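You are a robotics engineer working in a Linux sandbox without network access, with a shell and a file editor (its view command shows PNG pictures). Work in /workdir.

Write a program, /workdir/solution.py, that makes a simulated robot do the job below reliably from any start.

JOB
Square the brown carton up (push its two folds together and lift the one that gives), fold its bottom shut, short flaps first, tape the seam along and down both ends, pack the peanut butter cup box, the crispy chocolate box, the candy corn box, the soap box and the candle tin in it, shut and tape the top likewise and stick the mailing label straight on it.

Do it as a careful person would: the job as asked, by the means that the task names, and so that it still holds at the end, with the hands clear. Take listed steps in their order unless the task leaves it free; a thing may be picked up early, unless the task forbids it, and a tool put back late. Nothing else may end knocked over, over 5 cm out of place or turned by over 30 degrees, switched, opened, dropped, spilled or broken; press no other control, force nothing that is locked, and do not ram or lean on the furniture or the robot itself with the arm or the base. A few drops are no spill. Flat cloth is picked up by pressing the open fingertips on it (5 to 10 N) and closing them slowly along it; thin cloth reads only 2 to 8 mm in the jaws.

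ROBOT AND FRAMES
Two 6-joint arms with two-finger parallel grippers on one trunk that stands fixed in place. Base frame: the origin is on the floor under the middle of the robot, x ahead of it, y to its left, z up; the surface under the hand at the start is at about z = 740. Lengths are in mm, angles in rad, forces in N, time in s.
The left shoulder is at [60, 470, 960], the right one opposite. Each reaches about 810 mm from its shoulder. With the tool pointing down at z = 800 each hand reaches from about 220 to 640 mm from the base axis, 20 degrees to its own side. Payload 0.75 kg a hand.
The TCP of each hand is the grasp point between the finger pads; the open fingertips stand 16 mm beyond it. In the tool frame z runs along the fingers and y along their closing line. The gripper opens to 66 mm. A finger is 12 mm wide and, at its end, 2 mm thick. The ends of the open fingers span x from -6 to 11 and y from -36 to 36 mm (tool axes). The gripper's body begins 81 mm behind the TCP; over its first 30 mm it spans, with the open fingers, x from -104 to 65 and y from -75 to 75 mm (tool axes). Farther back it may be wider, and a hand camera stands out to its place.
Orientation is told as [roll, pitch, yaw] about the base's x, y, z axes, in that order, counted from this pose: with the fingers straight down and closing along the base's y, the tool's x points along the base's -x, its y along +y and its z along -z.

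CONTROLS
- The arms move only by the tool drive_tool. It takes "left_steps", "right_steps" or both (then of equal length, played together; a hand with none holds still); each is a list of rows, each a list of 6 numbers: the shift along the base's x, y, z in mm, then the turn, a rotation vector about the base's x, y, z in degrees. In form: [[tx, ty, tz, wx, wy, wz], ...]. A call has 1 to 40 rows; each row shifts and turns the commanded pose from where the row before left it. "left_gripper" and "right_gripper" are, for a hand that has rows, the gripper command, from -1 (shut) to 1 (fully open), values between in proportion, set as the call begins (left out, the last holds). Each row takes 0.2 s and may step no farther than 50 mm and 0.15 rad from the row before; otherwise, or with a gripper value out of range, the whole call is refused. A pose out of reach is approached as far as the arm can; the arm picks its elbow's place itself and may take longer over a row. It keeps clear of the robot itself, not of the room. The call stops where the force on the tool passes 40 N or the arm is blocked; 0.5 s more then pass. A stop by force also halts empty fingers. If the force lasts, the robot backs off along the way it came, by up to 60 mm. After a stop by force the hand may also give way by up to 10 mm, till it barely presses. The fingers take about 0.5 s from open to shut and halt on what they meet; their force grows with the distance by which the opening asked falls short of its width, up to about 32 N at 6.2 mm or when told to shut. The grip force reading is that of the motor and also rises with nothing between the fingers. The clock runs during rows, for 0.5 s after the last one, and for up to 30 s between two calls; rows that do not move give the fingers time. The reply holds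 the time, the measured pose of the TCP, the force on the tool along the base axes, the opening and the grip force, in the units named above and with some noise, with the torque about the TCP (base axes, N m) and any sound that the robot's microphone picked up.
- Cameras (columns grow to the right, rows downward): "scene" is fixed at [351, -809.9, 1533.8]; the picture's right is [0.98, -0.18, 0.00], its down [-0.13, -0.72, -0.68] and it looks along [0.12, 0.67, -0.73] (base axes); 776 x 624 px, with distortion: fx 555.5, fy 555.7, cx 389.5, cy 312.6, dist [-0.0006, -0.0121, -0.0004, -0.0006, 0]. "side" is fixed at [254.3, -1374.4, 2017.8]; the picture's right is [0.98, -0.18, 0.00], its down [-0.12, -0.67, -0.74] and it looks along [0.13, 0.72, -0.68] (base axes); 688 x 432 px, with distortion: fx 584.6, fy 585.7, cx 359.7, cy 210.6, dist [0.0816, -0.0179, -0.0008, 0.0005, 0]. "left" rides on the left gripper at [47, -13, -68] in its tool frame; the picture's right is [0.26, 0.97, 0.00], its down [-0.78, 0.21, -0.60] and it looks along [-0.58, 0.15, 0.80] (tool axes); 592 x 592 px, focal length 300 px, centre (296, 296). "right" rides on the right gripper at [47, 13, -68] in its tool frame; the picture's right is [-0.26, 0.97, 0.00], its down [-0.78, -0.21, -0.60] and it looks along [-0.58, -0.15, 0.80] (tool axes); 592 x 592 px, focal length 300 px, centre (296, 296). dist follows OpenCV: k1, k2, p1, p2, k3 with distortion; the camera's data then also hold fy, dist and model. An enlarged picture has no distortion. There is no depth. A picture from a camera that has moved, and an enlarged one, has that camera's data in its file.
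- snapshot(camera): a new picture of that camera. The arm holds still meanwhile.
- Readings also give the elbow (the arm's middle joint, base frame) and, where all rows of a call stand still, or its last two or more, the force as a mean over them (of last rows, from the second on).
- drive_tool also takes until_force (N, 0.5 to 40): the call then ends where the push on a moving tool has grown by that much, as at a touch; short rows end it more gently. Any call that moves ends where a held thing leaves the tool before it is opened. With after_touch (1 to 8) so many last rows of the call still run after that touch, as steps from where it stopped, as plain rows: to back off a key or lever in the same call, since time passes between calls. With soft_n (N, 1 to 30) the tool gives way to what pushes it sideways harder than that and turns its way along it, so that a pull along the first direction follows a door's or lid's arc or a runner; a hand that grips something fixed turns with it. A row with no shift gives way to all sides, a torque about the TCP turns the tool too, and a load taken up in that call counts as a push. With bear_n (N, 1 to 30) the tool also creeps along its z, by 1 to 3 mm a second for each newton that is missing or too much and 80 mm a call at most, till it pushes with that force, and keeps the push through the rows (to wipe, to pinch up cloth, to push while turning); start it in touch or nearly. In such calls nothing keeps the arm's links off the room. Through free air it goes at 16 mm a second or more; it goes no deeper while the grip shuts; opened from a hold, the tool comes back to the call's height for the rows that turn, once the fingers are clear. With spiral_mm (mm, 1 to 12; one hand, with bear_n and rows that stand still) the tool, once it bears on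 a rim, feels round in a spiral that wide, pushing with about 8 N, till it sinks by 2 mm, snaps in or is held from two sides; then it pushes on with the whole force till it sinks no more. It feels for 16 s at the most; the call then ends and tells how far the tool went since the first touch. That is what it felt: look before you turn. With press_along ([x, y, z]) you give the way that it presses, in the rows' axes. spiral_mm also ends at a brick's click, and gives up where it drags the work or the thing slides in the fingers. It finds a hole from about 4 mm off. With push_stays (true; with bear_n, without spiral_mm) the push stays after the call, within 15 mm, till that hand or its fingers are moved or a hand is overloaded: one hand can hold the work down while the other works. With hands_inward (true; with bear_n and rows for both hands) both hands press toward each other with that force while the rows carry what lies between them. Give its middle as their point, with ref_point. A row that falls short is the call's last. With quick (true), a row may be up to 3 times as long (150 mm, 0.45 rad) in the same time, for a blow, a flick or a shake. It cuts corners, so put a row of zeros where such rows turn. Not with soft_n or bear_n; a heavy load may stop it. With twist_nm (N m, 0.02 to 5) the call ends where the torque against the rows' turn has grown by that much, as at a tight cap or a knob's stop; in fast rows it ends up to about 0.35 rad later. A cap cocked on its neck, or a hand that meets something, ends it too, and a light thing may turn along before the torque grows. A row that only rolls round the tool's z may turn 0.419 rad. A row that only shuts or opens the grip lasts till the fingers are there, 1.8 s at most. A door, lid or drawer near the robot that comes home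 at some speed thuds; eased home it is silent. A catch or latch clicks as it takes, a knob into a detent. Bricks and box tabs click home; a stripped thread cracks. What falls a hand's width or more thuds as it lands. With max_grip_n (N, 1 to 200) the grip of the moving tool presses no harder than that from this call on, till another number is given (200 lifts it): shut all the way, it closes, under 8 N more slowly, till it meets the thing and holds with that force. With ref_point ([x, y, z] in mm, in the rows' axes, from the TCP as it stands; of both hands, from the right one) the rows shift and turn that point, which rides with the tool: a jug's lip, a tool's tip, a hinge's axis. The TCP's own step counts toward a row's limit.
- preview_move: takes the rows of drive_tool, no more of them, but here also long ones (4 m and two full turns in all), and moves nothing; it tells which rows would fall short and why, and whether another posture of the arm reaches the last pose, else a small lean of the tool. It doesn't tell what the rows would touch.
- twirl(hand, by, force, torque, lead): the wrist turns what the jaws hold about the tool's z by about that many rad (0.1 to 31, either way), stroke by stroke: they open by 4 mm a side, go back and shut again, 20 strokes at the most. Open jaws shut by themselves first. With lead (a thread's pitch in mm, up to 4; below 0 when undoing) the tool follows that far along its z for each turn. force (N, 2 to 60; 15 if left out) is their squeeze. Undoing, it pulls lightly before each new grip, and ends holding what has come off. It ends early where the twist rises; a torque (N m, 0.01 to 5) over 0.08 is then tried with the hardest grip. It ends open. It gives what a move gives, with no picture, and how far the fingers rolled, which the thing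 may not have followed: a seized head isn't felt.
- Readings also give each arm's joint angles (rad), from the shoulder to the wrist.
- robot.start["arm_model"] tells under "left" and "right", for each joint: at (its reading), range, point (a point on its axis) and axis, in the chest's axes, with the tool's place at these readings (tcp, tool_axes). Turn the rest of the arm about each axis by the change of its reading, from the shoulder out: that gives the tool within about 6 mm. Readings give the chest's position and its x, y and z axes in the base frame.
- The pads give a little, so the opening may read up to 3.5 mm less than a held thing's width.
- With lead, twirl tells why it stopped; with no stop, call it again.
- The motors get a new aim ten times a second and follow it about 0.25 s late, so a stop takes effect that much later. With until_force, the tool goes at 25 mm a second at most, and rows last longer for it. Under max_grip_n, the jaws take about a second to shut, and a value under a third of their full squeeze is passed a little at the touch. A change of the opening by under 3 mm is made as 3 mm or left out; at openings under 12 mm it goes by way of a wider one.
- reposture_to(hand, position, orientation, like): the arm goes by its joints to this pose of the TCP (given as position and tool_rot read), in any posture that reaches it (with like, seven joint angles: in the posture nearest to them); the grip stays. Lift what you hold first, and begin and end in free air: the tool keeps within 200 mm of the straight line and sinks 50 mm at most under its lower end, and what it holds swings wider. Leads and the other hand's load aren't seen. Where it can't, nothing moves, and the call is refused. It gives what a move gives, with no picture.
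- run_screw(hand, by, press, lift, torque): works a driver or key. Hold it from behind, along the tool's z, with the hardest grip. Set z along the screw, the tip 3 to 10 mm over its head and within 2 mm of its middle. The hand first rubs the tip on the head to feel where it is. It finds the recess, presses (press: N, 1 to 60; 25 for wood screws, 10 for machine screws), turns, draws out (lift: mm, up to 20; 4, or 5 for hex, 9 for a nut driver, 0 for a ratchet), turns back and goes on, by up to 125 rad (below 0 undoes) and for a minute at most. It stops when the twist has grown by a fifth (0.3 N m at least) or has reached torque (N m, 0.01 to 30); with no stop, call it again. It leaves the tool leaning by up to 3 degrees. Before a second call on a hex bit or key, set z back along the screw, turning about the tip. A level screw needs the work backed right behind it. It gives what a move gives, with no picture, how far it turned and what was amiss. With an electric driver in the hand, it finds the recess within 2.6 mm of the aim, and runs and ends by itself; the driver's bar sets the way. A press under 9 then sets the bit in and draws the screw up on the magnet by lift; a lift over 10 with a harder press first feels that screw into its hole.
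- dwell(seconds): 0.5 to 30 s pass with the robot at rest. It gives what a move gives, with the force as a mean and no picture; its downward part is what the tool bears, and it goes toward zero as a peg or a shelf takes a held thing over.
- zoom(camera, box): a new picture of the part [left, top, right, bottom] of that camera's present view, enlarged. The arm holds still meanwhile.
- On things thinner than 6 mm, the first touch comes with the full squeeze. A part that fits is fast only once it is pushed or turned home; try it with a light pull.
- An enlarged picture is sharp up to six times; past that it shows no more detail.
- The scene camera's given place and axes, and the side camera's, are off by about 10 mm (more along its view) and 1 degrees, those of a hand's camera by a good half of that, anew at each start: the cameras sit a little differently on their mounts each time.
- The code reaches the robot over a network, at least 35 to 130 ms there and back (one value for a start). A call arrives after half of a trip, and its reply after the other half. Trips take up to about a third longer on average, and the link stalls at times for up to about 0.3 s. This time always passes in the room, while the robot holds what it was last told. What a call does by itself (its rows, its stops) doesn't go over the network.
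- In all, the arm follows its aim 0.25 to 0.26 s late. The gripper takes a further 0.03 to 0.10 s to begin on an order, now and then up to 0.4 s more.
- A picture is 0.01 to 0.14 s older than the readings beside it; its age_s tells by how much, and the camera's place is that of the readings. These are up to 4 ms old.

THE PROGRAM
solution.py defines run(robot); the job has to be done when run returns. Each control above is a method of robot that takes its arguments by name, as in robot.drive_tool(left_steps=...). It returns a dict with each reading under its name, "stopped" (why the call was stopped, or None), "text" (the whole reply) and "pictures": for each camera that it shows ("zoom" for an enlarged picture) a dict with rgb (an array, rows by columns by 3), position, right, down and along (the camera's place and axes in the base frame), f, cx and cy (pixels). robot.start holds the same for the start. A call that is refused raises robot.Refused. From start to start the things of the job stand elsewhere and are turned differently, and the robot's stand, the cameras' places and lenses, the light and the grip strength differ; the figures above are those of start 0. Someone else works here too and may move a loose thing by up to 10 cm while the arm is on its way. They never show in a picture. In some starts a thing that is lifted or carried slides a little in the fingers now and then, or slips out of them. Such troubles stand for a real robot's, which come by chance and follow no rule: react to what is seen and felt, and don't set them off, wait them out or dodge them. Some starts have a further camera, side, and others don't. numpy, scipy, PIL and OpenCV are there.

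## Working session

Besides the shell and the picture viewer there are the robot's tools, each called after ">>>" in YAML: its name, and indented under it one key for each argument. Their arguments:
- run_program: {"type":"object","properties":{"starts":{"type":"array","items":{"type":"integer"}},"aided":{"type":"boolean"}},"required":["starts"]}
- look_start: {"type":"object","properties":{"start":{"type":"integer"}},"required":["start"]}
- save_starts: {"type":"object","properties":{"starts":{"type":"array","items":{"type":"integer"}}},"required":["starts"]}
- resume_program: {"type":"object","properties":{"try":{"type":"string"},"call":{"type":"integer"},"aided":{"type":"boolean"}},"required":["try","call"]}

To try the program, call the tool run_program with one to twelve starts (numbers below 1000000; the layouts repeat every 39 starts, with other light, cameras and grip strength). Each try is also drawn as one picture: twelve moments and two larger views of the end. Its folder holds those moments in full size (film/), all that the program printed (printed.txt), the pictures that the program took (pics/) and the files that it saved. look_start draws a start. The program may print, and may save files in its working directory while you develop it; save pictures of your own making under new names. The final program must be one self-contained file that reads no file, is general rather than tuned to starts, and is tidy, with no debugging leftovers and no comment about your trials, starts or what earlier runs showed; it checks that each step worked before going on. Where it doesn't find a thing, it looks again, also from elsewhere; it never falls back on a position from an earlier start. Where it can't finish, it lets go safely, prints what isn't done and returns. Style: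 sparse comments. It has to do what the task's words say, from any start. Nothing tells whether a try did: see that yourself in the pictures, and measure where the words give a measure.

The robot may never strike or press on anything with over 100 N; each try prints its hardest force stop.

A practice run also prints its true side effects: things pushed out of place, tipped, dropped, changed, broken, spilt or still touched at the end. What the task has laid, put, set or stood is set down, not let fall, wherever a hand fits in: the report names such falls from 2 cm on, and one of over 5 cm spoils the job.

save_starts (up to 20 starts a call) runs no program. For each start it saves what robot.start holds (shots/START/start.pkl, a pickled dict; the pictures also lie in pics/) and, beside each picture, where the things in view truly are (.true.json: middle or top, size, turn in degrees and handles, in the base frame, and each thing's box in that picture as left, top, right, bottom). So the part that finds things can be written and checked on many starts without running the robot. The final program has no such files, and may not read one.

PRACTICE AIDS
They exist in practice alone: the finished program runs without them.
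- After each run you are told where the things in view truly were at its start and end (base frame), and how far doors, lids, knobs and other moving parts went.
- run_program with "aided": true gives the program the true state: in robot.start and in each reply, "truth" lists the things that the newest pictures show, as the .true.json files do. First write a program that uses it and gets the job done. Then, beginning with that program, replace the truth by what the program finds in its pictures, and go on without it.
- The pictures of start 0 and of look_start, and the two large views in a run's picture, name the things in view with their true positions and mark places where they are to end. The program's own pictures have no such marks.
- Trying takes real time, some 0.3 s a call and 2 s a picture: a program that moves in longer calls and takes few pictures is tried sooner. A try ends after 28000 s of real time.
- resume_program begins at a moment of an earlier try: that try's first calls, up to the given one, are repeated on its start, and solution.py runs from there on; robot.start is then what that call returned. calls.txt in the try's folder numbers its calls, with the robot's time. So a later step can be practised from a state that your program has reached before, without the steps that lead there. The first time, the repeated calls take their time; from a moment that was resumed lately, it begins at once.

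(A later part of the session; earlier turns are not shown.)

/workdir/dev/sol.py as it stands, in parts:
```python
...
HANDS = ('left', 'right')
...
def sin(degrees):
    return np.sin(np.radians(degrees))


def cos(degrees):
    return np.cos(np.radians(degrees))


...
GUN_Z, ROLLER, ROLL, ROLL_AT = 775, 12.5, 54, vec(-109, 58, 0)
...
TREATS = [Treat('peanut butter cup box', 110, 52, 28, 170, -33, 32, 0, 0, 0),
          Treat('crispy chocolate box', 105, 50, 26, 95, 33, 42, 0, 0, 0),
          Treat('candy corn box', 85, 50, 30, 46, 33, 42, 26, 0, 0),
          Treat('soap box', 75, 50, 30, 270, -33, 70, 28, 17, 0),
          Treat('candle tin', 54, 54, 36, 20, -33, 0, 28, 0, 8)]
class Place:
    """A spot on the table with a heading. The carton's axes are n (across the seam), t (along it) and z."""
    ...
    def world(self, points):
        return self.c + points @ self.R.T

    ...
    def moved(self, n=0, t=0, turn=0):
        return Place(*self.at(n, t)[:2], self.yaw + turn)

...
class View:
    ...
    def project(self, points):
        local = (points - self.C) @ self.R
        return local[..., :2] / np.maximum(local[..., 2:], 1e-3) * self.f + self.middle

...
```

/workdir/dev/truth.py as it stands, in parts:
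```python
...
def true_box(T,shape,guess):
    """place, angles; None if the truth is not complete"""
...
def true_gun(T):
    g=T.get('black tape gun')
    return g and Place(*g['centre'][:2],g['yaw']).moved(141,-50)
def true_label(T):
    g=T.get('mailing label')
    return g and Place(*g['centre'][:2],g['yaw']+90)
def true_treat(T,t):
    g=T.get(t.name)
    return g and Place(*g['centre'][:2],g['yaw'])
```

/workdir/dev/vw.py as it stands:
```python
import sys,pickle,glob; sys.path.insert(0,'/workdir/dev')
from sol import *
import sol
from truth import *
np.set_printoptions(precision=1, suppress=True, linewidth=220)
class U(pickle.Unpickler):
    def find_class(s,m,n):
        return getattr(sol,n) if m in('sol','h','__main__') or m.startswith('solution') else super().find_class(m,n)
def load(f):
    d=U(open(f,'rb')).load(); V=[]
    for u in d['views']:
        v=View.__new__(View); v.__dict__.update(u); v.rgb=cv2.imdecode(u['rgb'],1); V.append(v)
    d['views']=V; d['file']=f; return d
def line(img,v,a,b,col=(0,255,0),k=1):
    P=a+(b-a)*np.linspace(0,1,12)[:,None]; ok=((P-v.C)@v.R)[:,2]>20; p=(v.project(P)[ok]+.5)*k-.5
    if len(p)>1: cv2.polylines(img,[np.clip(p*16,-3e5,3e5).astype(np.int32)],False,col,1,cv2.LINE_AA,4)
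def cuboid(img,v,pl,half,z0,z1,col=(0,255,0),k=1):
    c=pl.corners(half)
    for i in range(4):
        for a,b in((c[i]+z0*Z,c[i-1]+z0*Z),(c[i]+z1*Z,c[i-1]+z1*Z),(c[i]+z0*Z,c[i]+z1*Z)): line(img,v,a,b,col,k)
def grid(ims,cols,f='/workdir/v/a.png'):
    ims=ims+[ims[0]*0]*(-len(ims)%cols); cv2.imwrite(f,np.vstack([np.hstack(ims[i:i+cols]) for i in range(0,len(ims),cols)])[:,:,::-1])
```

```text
truly, at the start (base frame, mm): brown carton middle [362.0, 100.0, 742.0], turned -101.0 degrees; peanut butter cup box middle [638.0, 424.0, 760.0], turned -38.0 degrees; brown carton inside top [318.0, 108.0, 829.0], turned -101.0 degrees; crispy chocolate box middle [581.0, 350.0, 759.0], turned -36.0 degrees; candy corn box middle [531.0, 506.0, 761.0], turned -41.0 degrees; soap box middle [478.0, 429.0, 761.0], turned -38.0 degrees; candle tin middle [427.0, 516.0, 764.0], turned -128.0 degrees; mailing label middle [418.0, -412.0, 821.0], turned -95.0 degrees; brown carton front bottom flap middle [270.0, 117.0, 742.0], turned to 0.1 degrees (shut 90.0, open 0.0); brown carton back bottom flap middle [238.0, -49.0, 752.0], turned to 0.0 degrees (shut 90.0, open 0.0); brown carton left bottom flap middle [280.0, 151.0, 749.0], turned to 0.0 degrees (shut 90.0, open 0.0); brown carton back wall middle [330.0, -67.0, 752.0], turned to 178.0 degrees (shut 90.0, open 0.0); brown carton left wall middle [369.0, 134.0, 749.0], turned to 2.0 degrees (shut 90.0, open 0.0); brown carton front top flap middle [454.0, 82.0, 742.0], turned to 0.0 degrees (shut 90.0, open 0.0); brown carton back top flap middle [422.0, -85.0, 752.0], turned to 0.0 degrees (shut 90.0, open 0.0); brown carton left top flap middle [457.0, 117.0, 749.0], turned to 0.0 degrees (shut 90.0, open 0.0)
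truly, at the end (base frame, mm): brown carton middle [362.0, 100.0, 742.0], turned -101.0 degrees; peanut butter cup box middle [638.0, 424.0, 760.0], turned -38.0 degrees; brown carton inside top [318.0, 108.0, 829.0], turned -101.0 degrees; crispy chocolate box middle [581.0, 350.0, 759.0], turned -36.0 degrees; candy corn box middle [531.0, 506.0, 761.0], turned -41.0 degrees; soap box middle [478.0, 429.0, 761.0], turned -38.0 degrees; candle tin middle [427.0, 516.0, 764.0], turned -128.0 degrees; mailing label middle [418.0, -412.0, 821.0], turned -95.0 degrees; brown carton left bottom flap middle [280.0, 151.0, 749.0], turned to 0.0 degrees (shut 90.0, open 0.0); brown carton right wall middle [324.0, -102.0, 745.0], turned to 2.0 degrees (shut 90.0, open 0.0); brown carton back wall middle [330.0, -67.0, 752.0], turned to 178.0 degrees (shut 90.0, open 0.0); brown carton left wall middle [369.0, 134.0, 749.0], turned to 2.0 degrees (shut 90.0, open 0.0); brown carton front bottom flap middle [270.0, 117.0, 742.0], turned to 0.1 degrees (shut 90.0, open 0.0); brown carton back bottom flap middle [238.0, -49.0, 752.0], turned to 0.0 degrees (shut 90.0, open 0.0); brown carton right top flap middle [412.0, -118.0, 745.0], turned to 0.1 degrees (shut 90.0, open 0.0); brown carton back top flap middle [422.0, -85.0, 752.0], turned to 0.0 degrees (shut 90.0, open 0.0)
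truly, parts that move: brown carton front bottom flap turns from 90 (shut) to 0 (open) degrees: 0.1 at the start, 0.1 to 0.1 on the way, 0.1 at the end; brown carton back bottom flap turns from 90 (shut) to 0 (open) degrees: 0 at the start, 0 to 0 on the way, 0 at the end; brown carton left bottom flap turns from 90 (shut) to 0 (open) degrees: 0 at the start, 0 to 0 on the way, 0 at the end; brown carton back wall turns from 90 (shut) to 0 (open) degrees: 178 at the start, 178 to 178 on the way, 178 at the end; brown carton left wall turns from 90 (shut) to 0 (open) degrees: 2 at the start, 2 to 2 on the way, 2 at the end; brown carton front top flap turns from 90 (shut) to 0 (open) degrees: 0 at the start, 0 to 0 on the way, 0 at the end; brown carton back top flap turns from 90 (shut) to 0 (open) degrees: 0 at the start, 0 to 0 on the way, 0 at the end; brown carton left top flap turns from 90 (shut) to 0 (open) degrees: 0 at the start, 0 to 0 on the way, 0 at the end

start 48: the program ran to its end; ended at 30 s after 25 calls; force stops 0; side effects: none; picture: runs/100_start48/film.png
truly, at the start (base frame, mm): brown carton middle [440.0, 94.0, 742.0], turned -110.0 degrees; peanut butter cup box middle [446.0, 312.0, 760.0], turned -161.0 degrees; brown carton inside top [398.0, 109.0, 828.0], turned -110.0 degrees; crispy chocolate box middle [416.0, 400.0, 759.0], turned -159.0 degrees; candy corn box middle [574.0, 356.0, 761.0], turned -164.0 degrees; soap box middle [539.0, 442.0, 761.0], turned -161.0 degrees; candle tin middle [639.0, 437.0, 764.0], turned 109.0 degrees; mailing label middle [502.0, -467.0, 821.0], turned -73.0 degrees; brown carton back bottom flap middle [295.0, -35.0, 752.0], turned to 0.0 degrees (shut 90.0,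 open 0.0); brown carton back wall middle [383.0, -66.0, 752.0], turned to 178.0 degrees (shut 90.0, open 0.0); brown carton front bottom flap middle [352.0, 125.0, 742.0], turned to 0.0 degrees (shut 90.0, open 0.0); brown carton left bottom flap middle [367.0, 157.0, 749.0], turned to 0.0 degrees (shut 90.0, open 0.0); brown carton left wall middle [452.0, 127.0, 749.0], turned to 2.0 degrees (shut 90.0, open 0.0); brown carton back top flap middle [472.0, -98.0, 752.0], turned to 0.0 degrees (shut 90.0, open 0.0); brown carton front top flap middle [529.0, 62.0, 742.0], turned to 0.0 degrees (shut 90.0, open 0.0); brown carton left top flap middle [537.0, 97.0, 749.0], turned to 0.0 degrees (shut 90.0, open 0.0)
truly, at the end (base frame, mm): brown carton middle [440.0, 94.0, 742.0], turned -110.0 degrees; peanut butter cup box middle [446.0, 312.0, 760.0], turned -161.0 degrees; brown carton inside top [398.0, 109.0, 828.0], turned -110.0 degrees; crispy chocolate box middle [416.0, 400.0, 759.0], turned -159.0 degrees; candy corn box middle [574.0, 356.0, 761.0], turned -164.0 degrees; soap box middle [539.0, 442.0, 761.0], turned -161.0 degrees; candle tin middle [639.0, 437.0, 764.0], turned 109.0 degrees; mailing label middle [502.0, -467.0, 821.0], turned -73.0 degrees; brown carton left bottom flap middle [367.0, 157.0, 749.0], turned to 0.0 degrees (shut 90.0, open 0.0); brown carton front bottom flap middle [352.0, 125.0, 742.0], turned to 0.0 degrees (shut 90.0, open 0.0); brown carton back wall middle [383.0, -66.0, 752.0], turned to 178.0 degrees (shut 90.0, open 0.0); brown carton left wall middle [452.0, 127.0, 749.0], turned to 2.0 degrees (shut 90.0, open 0.0); brown carton right top flap middle [456.0, -129.0, 745.0], turned to -0.0 degrees (shut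 90.0, open 0.0); brown carton back bottom flap middle [295.0, -35.0, 752.0], turned to 0.0 degrees (shut 90.0, open 0.0); brown carton back top flap middle [472.0, -98.0, 752.0], turned to 0.0 degrees (shut 90.0, open 0.0); black tape gun middle [455.0, -332.0, 775.0], turned 17.0 degrees
truly, parts that move: brown carton back bottom flap turns from 90 (shut) to 0 (open) degrees: 0 at the start, 0 to 0 on the way, 0 at the end; brown carton back wall turns from 90 (shut) to 0 (open) degrees: 178 at the start, 178 to 178 on the way, 178 at the end; brown carton front bottom flap turns from 90 (shut) to 0 (open) degrees: 0 at the start, 0 to 0 on the way, 0 at the end; brown carton left bottom flap turns from 90 (shut) to 0 (open) degrees: 0 at the start, 0 to 0 on the way, 0 at the end; brown carton left wall turns from 90 (shut) to 0 (open) degrees: 2 at the start, 2 to 2 on the way, 2 at the end; brown carton back top flap turns from 90 (shut) to 0 (open) degrees: 0 at the start, 0 to 0 on the way, 0 at the end; brown carton front top flap turns from 90 (shut) to 0 (open) degrees: 0 at the start, 0 to 0 on the way, 0 at the end; brown carton left top flap turns from 90 (shut) to 0 (open) degrees: 0 at the start, 0 to 0 on the way, 0 at the end

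start 13: the program ran to its end; ended at 29 s after 25 calls; force stops 0; side effects: none; picture: runs/100_start13/film.png
truly, at the start (base frame, mm): brown carton middle [471.0, 28.0, 742.0], turned -100.0 degrees; peanut butter cup box middle [692.0, 447.0, 760.0], turned 12.0 degrees; brown carton inside top [427.0, 36.0, 829.0], turned -100.0 degrees; crispy chocolate box middle [711.0, 356.0, 759.0], turned 14.0 degrees; candy corn box middle [560.0, 419.0, 761.0], turned 9.0 degrees; soap box middle [584.0, 329.0, 761.0], turned 12.0 degrees; candle tin middle [485.0, 347.0, 764.0], turned -78.0 degrees; mailing label middle [476.0, -486.0, 821.0], turned -82.0 degrees; brown carton back bottom flap middle [351.0, -124.0, 752.0], turned to 0.0 degrees (shut 90.0, open 0.0); brown carton front bottom flap middle [379.0, 44.0, 742.0], turned to 0.0 degrees (shut 90.0, open 0.0); brown carton right bottom flap middle [349.0, -159.0, 745.0], turned to -0.0 degrees (shut 90.0, open 0.0); brown carton back wall middle [443.0, -139.0, 752.0], turned to 178.0 degrees (shut 90.0, open 0.0); brown carton left bottom flap middle [388.0, 78.0, 749.0], turned to 0.0 degrees (shut 90.0, open 0.0); brown carton right wall middle [437.0, -174.0, 745.0], turned to 2.0 degrees (shut 90.0, open 0.0); brown carton left wall middle [477.0, 63.0, 749.0], turned to 2.0 degrees (shut 90.0, open 0.0); treat board middle [609.0, 383.0, 743.0], turned -78.0 degrees
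truly, at the end (base frame, mm): brown carton middle [471.0, 28.0, 742.0], turned -100.0 degrees; peanut butter cup box middle [692.0, 447.0, 760.0], turned 12.0 degrees; brown carton inside top [427.0, 36.0, 829.0], turned -100.0 degrees; crispy chocolate box middle [711.0, 356.0, 759.0], turned 14.0 degrees; candy corn box middle [560.0, 419.0, 761.0], turned 9.0 degrees; soap box middle [584.0, 329.0, 761.0], turned 12.0 degrees; candle tin middle [485.0, 347.0, 764.0], turned -78.0 degrees; mailing label middle [476.0, -486.0, 821.0], turned -82.0 degrees; brown carton left bottom flap middle [388.0, 78.0, 749.0], turned to 0.0 degrees (shut 90.0, open 0.0); brown carton right bottom flap middle [349.0, -159.0, 745.0], turned to -0.0 degrees (shut 90.0, open 0.0); brown carton right wall middle [437.0, -174.0, 745.0], turned to 2.0 degrees (shut 90.0, open 0.0); brown carton back bottom flap middle [351.0, -124.0, 752.0], turned to 0.0 degrees (shut 90.0, open 0.0); brown carton back wall middle [443.0, -139.0, 752.0], turned to 178.0 degrees (shut 90.0, open 0.0); brown carton front bottom flap middle [379.0, 44.0, 742.0], turned to 0.0 degrees (shut 90.0, open 0.0); brown carton left wall middle [477.0, 63.0, 749.0], turned to 2.0 degrees (shut 90.0, open 0.0); black tape gun middle [449.0, -346.0, 775.0], turned 8.0 degrees
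truly, parts that move: brown carton back bottom flap turns from 90 (shut) to 0 (open) degrees: 0 at the start, 0 to 0 on the way, 0 at the end; brown carton front bottom flap turns from 90 (shut) to 0 (open) degrees: 0 at the start, 0 to 0 on the way, 0 at the end; brown carton right bottom flap turns from 90 (shut) to 0 (open) degrees: -0 at the start, -0 to -0 on the way, -0 at the end; brown carton back wall turns from 90 (shut) to 0 (open) degrees: 178 at the start, 178 to 178 on the way, 178 at the end; brown carton left bottom flap turns from 90 (shut) to 0 (open) degrees: 0 at the start, 0 to 0 on the way, 0 at the end; brown carton right wall turns from 90 (shut) to 0 (open) degrees: 2 at the start, 2 to 2 on the way, 2 at the end; brown carton left wall turns from 90 (shut) to 0 (open) degrees: 2 at the start, 2 to 2 on the way, 2 at the end; brown carton back top flap turns from 90 (shut) to 0 (open) degrees: -0.1 at the start, -0.1 to -0.1 on the way, -0.1 at the end

start 53: the program ran to its end; ended at 29 s after 25 calls; force stops 0; side effects: none; picture: runs/100_start53/film.png
truly, at the start (base frame, mm): brown carton middle [387.0, 50.0, 742.0], turned -81.0 degrees; peanut butter cup box middle [363.0, 371.0, 760.0], turned 170.0 degrees; brown carton inside top [343.0, 42.0, 828.0], turned -81.0 degrees; crispy chocolate box middle [380.0, 462.0, 759.0], turned 172.0 degrees; candy corn box middle [496.0, 347.0, 761.0], turned 167.0 degrees; soap box middle [508.0, 439.0, 761.0], turned 170.0 degrees; candle tin middle [592.0, 385.0, 764.0], turned 80.0 degrees; mailing label middle [461.0, -484.0, 821.0], turned -95.0 degrees; treat board middle [465.0, 398.0, 743.0], turned 80.0 degrees; brown carton front bottom flap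 middle [295.0, 34.0, 742.0], turned to 0.0 degrees (shut 90.0, open 0.0); brown carton left bottom flap middle [293.0, 69.0, 749.0], turned to 0.0 degrees (shut 90.0, open 0.0); brown carton back bottom flap middle [323.0, -133.0, 752.0], turned to 0.0 degrees (shut 90.0, open 0.0); brown carton left wall middle [382.0, 84.0, 749.0], turned to 2.0 degrees (shut 90.0, open 0.0); brown carton right bottom flap middle [332.0, -167.0, 745.0], turned to -0.0 degrees (shut 90.0, open 0.0); brown carton back wall middle [415.0, -118.0, 752.0], turned to 178.0 degrees (shut 90.0, open 0.0); brown carton right wall middle [421.0, -153.0, 745.0], turned to 2.0 degrees (shut 90.0, open 0.0)
truly, at the end (base frame, mm): brown carton middle [387.0, 50.0, 742.0], turned -81.0 degrees; peanut butter cup box middle [363.0, 371.0, 760.0], turned 170.0 degrees; brown carton inside top [343.0, 42.0, 828.0], turned -81.0 degrees; crispy chocolate box middle [380.0, 462.0, 759.0], turned 172.0 degrees; candy corn box middle [496.0, 347.0, 761.0], turned 167.0 degrees; soap box middle [508.0, 439.0, 761.0], turned 170.0 degrees; candle tin middle [592.0, 385.0, 764.0], turned 80.0 degrees; mailing label middle [461.0, -484.0, 821.0], turned -95.0 degrees; brown carton left wall middle [382.0, 84.0, 749.0], turned to 2.0 degrees (shut 90.0, open 0.0); brown carton right bottom flap middle [332.0, -167.0, 745.0], turned to -0.0 degrees (shut 90.0, open 0.0); brown carton back bottom flap middle [323.0, -133.0, 752.0], turned to 0.0 degrees (shut 90.0, open 0.0); brown carton left bottom flap middle [293.0, 69.0, 749.0], turned to 0.0 degrees (shut 90.0, open 0.0); brown carton right wall middle [421.0, -153.0, 745.0], turned to 2.0 degrees (shut 90.0, open 0.0); brown carton back wall middle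 [415.0, -118.0, 752.0], turned to 178.0 degrees (shut 90.0, open 0.0); brown carton left top flap middle [470.0, 99.0, 749.0], turned to 0.0 degrees (shut 90.0, open 0.0); brown carton front bottom flap middle [295.0, 34.0, 742.0], turned to 0.0 degrees (shut 90.0, open 0.0)
truly, parts that move: brown carton front bottom flap turns from 90 (shut) to 0 (open) degrees: 0 at the start, 0 to 0 on the way, 0 at the end; brown carton left bottom flap turns from 90 (shut) to 0 (open) degrees: 0 at the start, 0 to 0 on the way, 0 at the end; brown carton back bottom flap turns from 90 (shut) to 0 (open) degrees: 0 at the start, 0 to 0 on the way, 0 at the end; brown carton left wall turns from 90 (shut) to 0 (open) degrees: 2 at the start, 2 to 2 on the way, 2 at the end; brown carton right bottom flap turns from 90 (shut) to 0 (open) degrees: -0 at the start, -0 to -0 on the way, -0 at the end; brown carton back wall turns from 90 (shut) to 0 (open) degrees: 178 at the start, 178 to 178 on the way, 178 at the end; brown carton right wall turns from 90 (shut) to 0 (open) degrees: 2 at the start, 2 to 2 on the way, 2 at the end; brown carton left top flap turns from 90 (shut) to 0 (open) degrees: 0 at the start, 0 to 0 on the way, 0 at the end

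start 18: the program ran to its end; ended at 29 s after 25 calls; force stops 0; side effects: none; picture: runs/100_start18/film.png
truly, at the start (base frame, mm): brown carton middle [407.0, 74.0, 742.0], turned -82.0 degrees; peanut butter cup box middle [523.0, 291.0, 760.0], turned 177.0 degrees; brown carton inside top [363.0, 67.0, 828.0], turned -82.0 degrees; crispy chocolate box middle [528.0, 384.0, 759.0], turned 179.0 degrees; candy corn box middle [658.0, 284.0, 761.0], turned 174.0 degrees; soap box middle [658.0, 377.0, 761.0], turned 177.0 degrees; candle tin middle [749.0, 335.0, 764.0], turned 87.0 degrees; mailing label middle [466.0, -459.0, 821.0], turned -85.0 degrees; brown carton back bottom flap middle [338.0, -108.0, 752.0], turned to 0.0 degrees (shut 90.0, open 0.0); brown carton front bottom flap middle [314.0, 61.0, 742.0], turned to 0.0 degrees (shut 90.0, open 0.0); brown carton back wall middle [431.0, -95.0, 752.0], turned to 178.0 degrees (shut 90.0, open 0.0); brown carton left bottom flap middle [313.0, 96.0, 749.0], turned to 0.0 degrees (shut 90.0, open 0.0); brown carton left wall middle [402.0, 108.0, 749.0], turned to 2.0 degrees (shut 90.0, open 0.0); brown carton right bottom flap middle [347.0, -142.0, 745.0], turned to -0.0 degrees (shut 90.0, open 0.0); brown carton right wall middle [436.0, -130.0, 745.0], turned to 2.0 degrees (shut 90.0, open 0.0); brown carton back top flap middle [524.0, -81.0, 752.0], turned to 0.0 degrees (shut 90.0, open 0.0)
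truly, at the end (base frame, mm): brown carton middle [407.0, 74.0, 742.0], turned -82.0 degrees; peanut butter cup box middle [523.0, 291.0, 760.0], turned 177.0 degrees; brown carton inside top [363.0, 67.0, 828.0], turned -82.0 degrees; crispy chocolate box middle [528.0, 384.0, 759.0], turned 179.0 degrees; candy corn box middle [658.0, 284.0, 761.0], turned 174.0 degrees; soap box middle [658.0, 377.0, 761.0], turned 177.0 degrees; candle tin middle [749.0, 335.0, 764.0], turned 87.0 degrees; mailing label middle [466.0, -459.0, 821.0], turned -85.0 degrees; brown carton right bottom flap middle [347.0, -142.0, 745.0], turned to -0.0 degrees (shut 90.0, open 0.0); brown carton back bottom flap middle [338.0, -108.0, 752.0], turned to 0.0 degrees (shut 90.0, open 0.0); brown carton left wall middle [402.0, 108.0, 749.0], turned to 2.0 degrees (shut 90.0, open 0.0); brown carton left bottom flap middle [313.0, 96.0, 749.0], turned to 0.0 degrees (shut 90.0, open 0.0); brown carton right wall middle [436.0, -130.0, 745.0], turned to 2.0 degrees (shut 90.0, open 0.0); brown carton back wall middle [431.0, -95.0, 752.0], turned to 178.0 degrees (shut 90.0, open 0.0); brown carton front bottom flap middle [314.0, 61.0, 742.0], turned to 0.0 degrees (shut 90.0, open 0.0); black tape gun middle [446.0, -318.0, 775.0], turned 5.0 degrees
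truly, parts that move: brown carton back bottom flap turns from 90 (shut) to 0 (open) degrees: 0 at the start, 0 to 0 on the way, 0 at the end; brown carton front bottom flap turns from 90 (shut) to 0 (open) degrees: 0 at the start, 0 to 0 on the way, 0 at the end; brown carton back wall turns from 90 (shut) to 0 (open) degrees: 178 at the start, 178 to 178 on the way, 178 at the end; brown carton left bottom flap turns from 90 (shut) to 0 (open) degrees: 0 at the start, 0 to 0 on the way, 0 at the end; brown carton left wall turns from 90 (shut) to 0 (open) degrees: 2 at the start, 2 to 2 on the way, 2 at the end; brown carton right bottom flap turns from 90 (shut) to 0 (open) degrees: -0 at the start, -0 to -0 on the way, -0 at the end; brown carton right wall turns from 90 (shut) to 0 (open) degrees: 2 at the start, 2 to 2 on the way, 2 at the end; brown carton back top flap turns from 90 (shut) to 0 (open) degrees: 0 at the start, 0 to 0 on the way, 0 at the end

start 20: the program ran to its end; ended at 31 s after 25 calls; force stops 0; side effects: none; picture: runs/100_start20/film.png
truly, at the start (base frame, mm): brown carton middle [473.0, 14.0, 742.0], turned -93.0 degrees; peanut butter cup box middle [462.0, 267.0, 760.0], turned -91.0 degrees; brown carton inside top [429.0, 17.0, 828.0], turned -93.0 degrees; crispy chocolate box middle [369.0, 269.0, 759.0], turned -89.0 degrees; candy corn box middle [464.0, 402.0, 761.0], turned -94.0 degrees; soap box middle [371.0, 399.0, 761.0], turned -91.0 degrees; candle tin middle [411.0, 491.0, 764.0], turned 179.0 degrees; mailing label middle [452.0, -552.0, 821.0], turned -95.0 degrees; treat board middle [419.0, 363.0, 743.0], turned 179.0 degrees; brown carton front bottom flap middle [380.0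, 19.0, 742.0], turned to 0.0 degrees (shut 90.0, open 0.0); brown carton left bottom flap middle [385.0, 54.0, 749.0], turned to 0.0 degrees (shut 90.0, open 0.0); brown carton back bottom flap middle [370.0, -150.0, 752.0], turned to 0.0 degrees (shut 90.0, open 0.0); brown carton left wall middle [475.0, 49.0, 749.0], turned to 2.0 degrees (shut 90.0, open 0.0); brown carton back wall middle [464.0, -156.0, 752.0], turned to 178.0 degrees (shut 90.0, open 0.0); brown carton right bottom flap middle [372.0, -185.0, 745.0], turned to -0.0 degrees (shut 90.0, open 0.0); brown carton right wall middle [462.0, -191.0, 745.0], turned to 2.0 degrees (shut 90.0, open 0.0)
truly, at the end (base frame, mm): brown carton middle [473.0, 14.0, 742.0], turned -93.0 degrees; peanut butter cup box middle [462.0, 267.0, 760.0], turned -91.0 degrees; brown carton inside top [429.0, 17.0, 828.0], turned -93.0 degrees; crispy chocolate box middle [369.0, 269.0, 759.0], turned -89.0 degrees; candy corn box middle [464.0, 402.0, 761.0], turned -94.0 degrees; soap box middle [371.0, 399.0, 761.0], turned -91.0 degrees; candle tin middle [411.0, 491.0, 764.0], turned 179.0 degrees; mailing label middle [452.0, -552.0, 821.0], turned -95.0 degrees; brown carton left bottom flap middle [385.0, 54.0, 749.0], turned to 0.0 degrees (shut 90.0, open 0.0); brown carton right bottom flap middle [372.0, -185.0, 745.0], turned to -0.0 degrees (shut 90.0, open 0.0); brown carton back bottom flap middle [370.0, -150.0, 752.0], turned to 0.0 degrees (shut 90.0, open 0.0); brown carton left wall middle [475.0, 49.0, 749.0], turned to 2.0 degrees (shut 90.0, open 0.0); brown carton right wall middle [462.0, -191.0, 745.0], turned to 2.0 degrees (shut 90.0, open 0.0); brown carton back wall middle [464.0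, -156.0, 752.0], turned to 178.0 degrees (shut 90.0, open 0.0); brown carton front bottom flap middle [380.0, 19.0, 742.0], turned to 0.0 degrees (shut 90.0, open 0.0); brown carton left top flap middle [565.0, 44.0, 749.0], turned to 0.0 degrees (shut 90.0, open 0.0)
truly, parts that move: brown carton front bottom flap turns from 90 (shut) to 0 (open) degrees: 0 at the start, 0 to 0 on the way, 0 at the end; brown carton left bottom flap turns from 90 (shut) to 0 (open) degrees: 0 at the start, 0 to 0 on the way, 0 at the end; brown carton back bottom flap turns from 90 (shut) to 0 (open) degrees: 0 at the start, 0 to 0 on the way, 0 at the end; brown carton left wall turns from 90 (shut) to 0 (open) degrees: 2 at the start, 2 to 2 on the way, 2 at the end; brown carton back wall turns from 90 (shut) to 0 (open) degrees: 178 at the start, 178 to 178 on the way, 178 at the end; brown carton right bottom flap turns from 90 (shut) to 0 (open) degrees: -0 at the start, -0 to -0 on the way, -0 at the end; brown carton right wall turns from 90 (shut) to 0 (open) degrees: 2 at the start, 2 to 2 on the way, 2 at the end; brown carton right top flap turns from 90 (shut) to 0 (open) degrees: -0 at the start, -0 to -0 on the way, -0 at the end
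```

```bash
cd /workdir; cat > /tmp/t.py <<'EOF'
from vw import *
F=sorted(glob.glob('/workdir/runs/099*/vw/*things*')+glob.glob('/workdir/runs/100*/vw/*things*')+glob.glob('/workdir/runs/067*/vw/*things*'))
def samp(v,P,mask):
    p=v.project(P); ok=(p>0).all(1)&(p<590).all(1)&(((P-v.C)@v.R)[:,2]>30); p=p[ok].round().astype(int); ok=mask[p[:,1],p[:,0]]>0; return np.log(v.rgb[p[ok,1],p[ok,0]]+10.)
def rect(pl,half,z,n=9): return pl.world(np.array([(a*half[0],b*half[1],z) for a in np.linspace(-1,1,n) for b in np.linspace(-1,1,n)]))
S={}
for f in F:
    d=load(f); T=d['truth']
    for h in HANDS:
        V=[v for v in d['views'] if v.hand==h]; br=np.sort([v.rgb.max(2) for v in V],0)[-2]; mask=cv2.erode((br>0.45*np.percentile(br,75)).astype(np.uint8),np.ones((9,9)))
        g=lambda P:np.vstack([samp(v,P,mask) for v in V])
        wood=np.median(g(rect(Place(480,0,0),(200,250),740,15)),0); S.setdefault('wood',[]).append(np.exp(wood)/100)
        R={t.name:rect(true_treat(T,t),(t.length*.36,t.width*.36),746+t.height) for t in TREATS} if h=='left' else {'label':rect(true_label(T),(45,30),821),'roll':true_gun(T).world(ROLL_AT+np.array([(46*cos(a),46*sin(a),799) for a in range(0,360,10)])),'hub':true_gun(T).world(ROLL_AT+np.array([(24*cos(a),24*sin(a),799) for a in range(0,360,10)])),'handle':rect(true_gun(T).moved(-230,33),(50,4),790),'tboard':rect(true_label(T).moved(-120,74),(30,120),746)}
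        R['flat']=rect(true_box(T,'flat',None)[0],(120,190),750)
        if h=='left': tb=T['treat board']; R['board']=rect(Place(*tb['centre'][:2],tb['yaw']+90),(150,90),746,15)
        for k,P in R.items():
            c=g(P)-wood
            if len(c)>10: S.setdefault(k,[]).append(np.median(np.c_[c[:,0]-c[:,1],c[:,2]-c[:,1],c.mean(1)],0))
np.set_printoptions(precision=2)
for k,v in S.items(): v=np.array(v); print(f'{k:24}',len(v),'med',np.median(v,0),'min',v.min(0),'max',v.max(0))
ims=[v.rgb for f in ['098_start16/vw/400_grasp','099_start22/vw/117_grasp','098_start16/vw/468_inhand','099_start22/vw/444_inhand'] for v in load(f'/workdir/runs/{f}.pkl')['views']]
grid([cv2.resize(i,None,fx=.75,fy=.75,interpolation=cv2.INTER_AREA) for i in ims],4)
EOF
./py /tmp/t.py
```

```text
wood                     34 med [1.81 1.46 1.  ] min [1.5  1.21 0.85] max [2.11 1.65 1.17]
peanut butter cup box    17 med [-0.81  0.26 -0.47] min [-1.06  0.24 -0.68] max [-0.49  0.28 -0.18]
crispy chocolate box     17 med [-0.31  0.11  0.21] min [-0.33  0.08  0.09] max [-0.28  0.15  0.31]
candy corn box           17 med [-0.01 -1.03 -0.17] min [-0.03 -1.08 -0.3 ] max [ 0.01 -0.86 -0.01]
soap box                 17 med [-0.04  0.66 -0.16] min [-0.13  0.5  -0.35] max [0.09 0.84 0.21]
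candle tin               17 med [ 0.48 -0.5  -0.4 ] min [ 0.37 -0.67 -0.59] max [ 0.5  -0.16 -0.15]
flat                     34 med [-0.01  0.01 -0.02] min [-0.02 -0.   -0.06] max [0.01 0.03 0.01]
board                    17 med [-0.16  0.2   0.01] min [-0.17  0.18 -0.09] max [-0.13  0.21  0.05]
label                    17 med [-0.2   0.33  0.51] min [-0.24  0.3   0.35] max [-0.18  0.36  0.62]
roll                     17 med [ 0.36 -0.28 -0.3 ] min [ 0.24 -0.78 -0.53] max [ 0.43 -0.01 -0.14]
hub                      17 med [-0.19  0.37 -0.74] min [-0.21  0.35 -0.89] max [-0.17  0.38 -0.6 ]
handle                   17 med [-0.19  0.37 -0.72] min [-0.21  0.36 -0.84] max [-0.18  0.38 -0.46]
tboard                   17 med [-0.2   0.34  0.01] min [-0.21  0.32 -0.11] max [-0.19  0.35  0.07]
```

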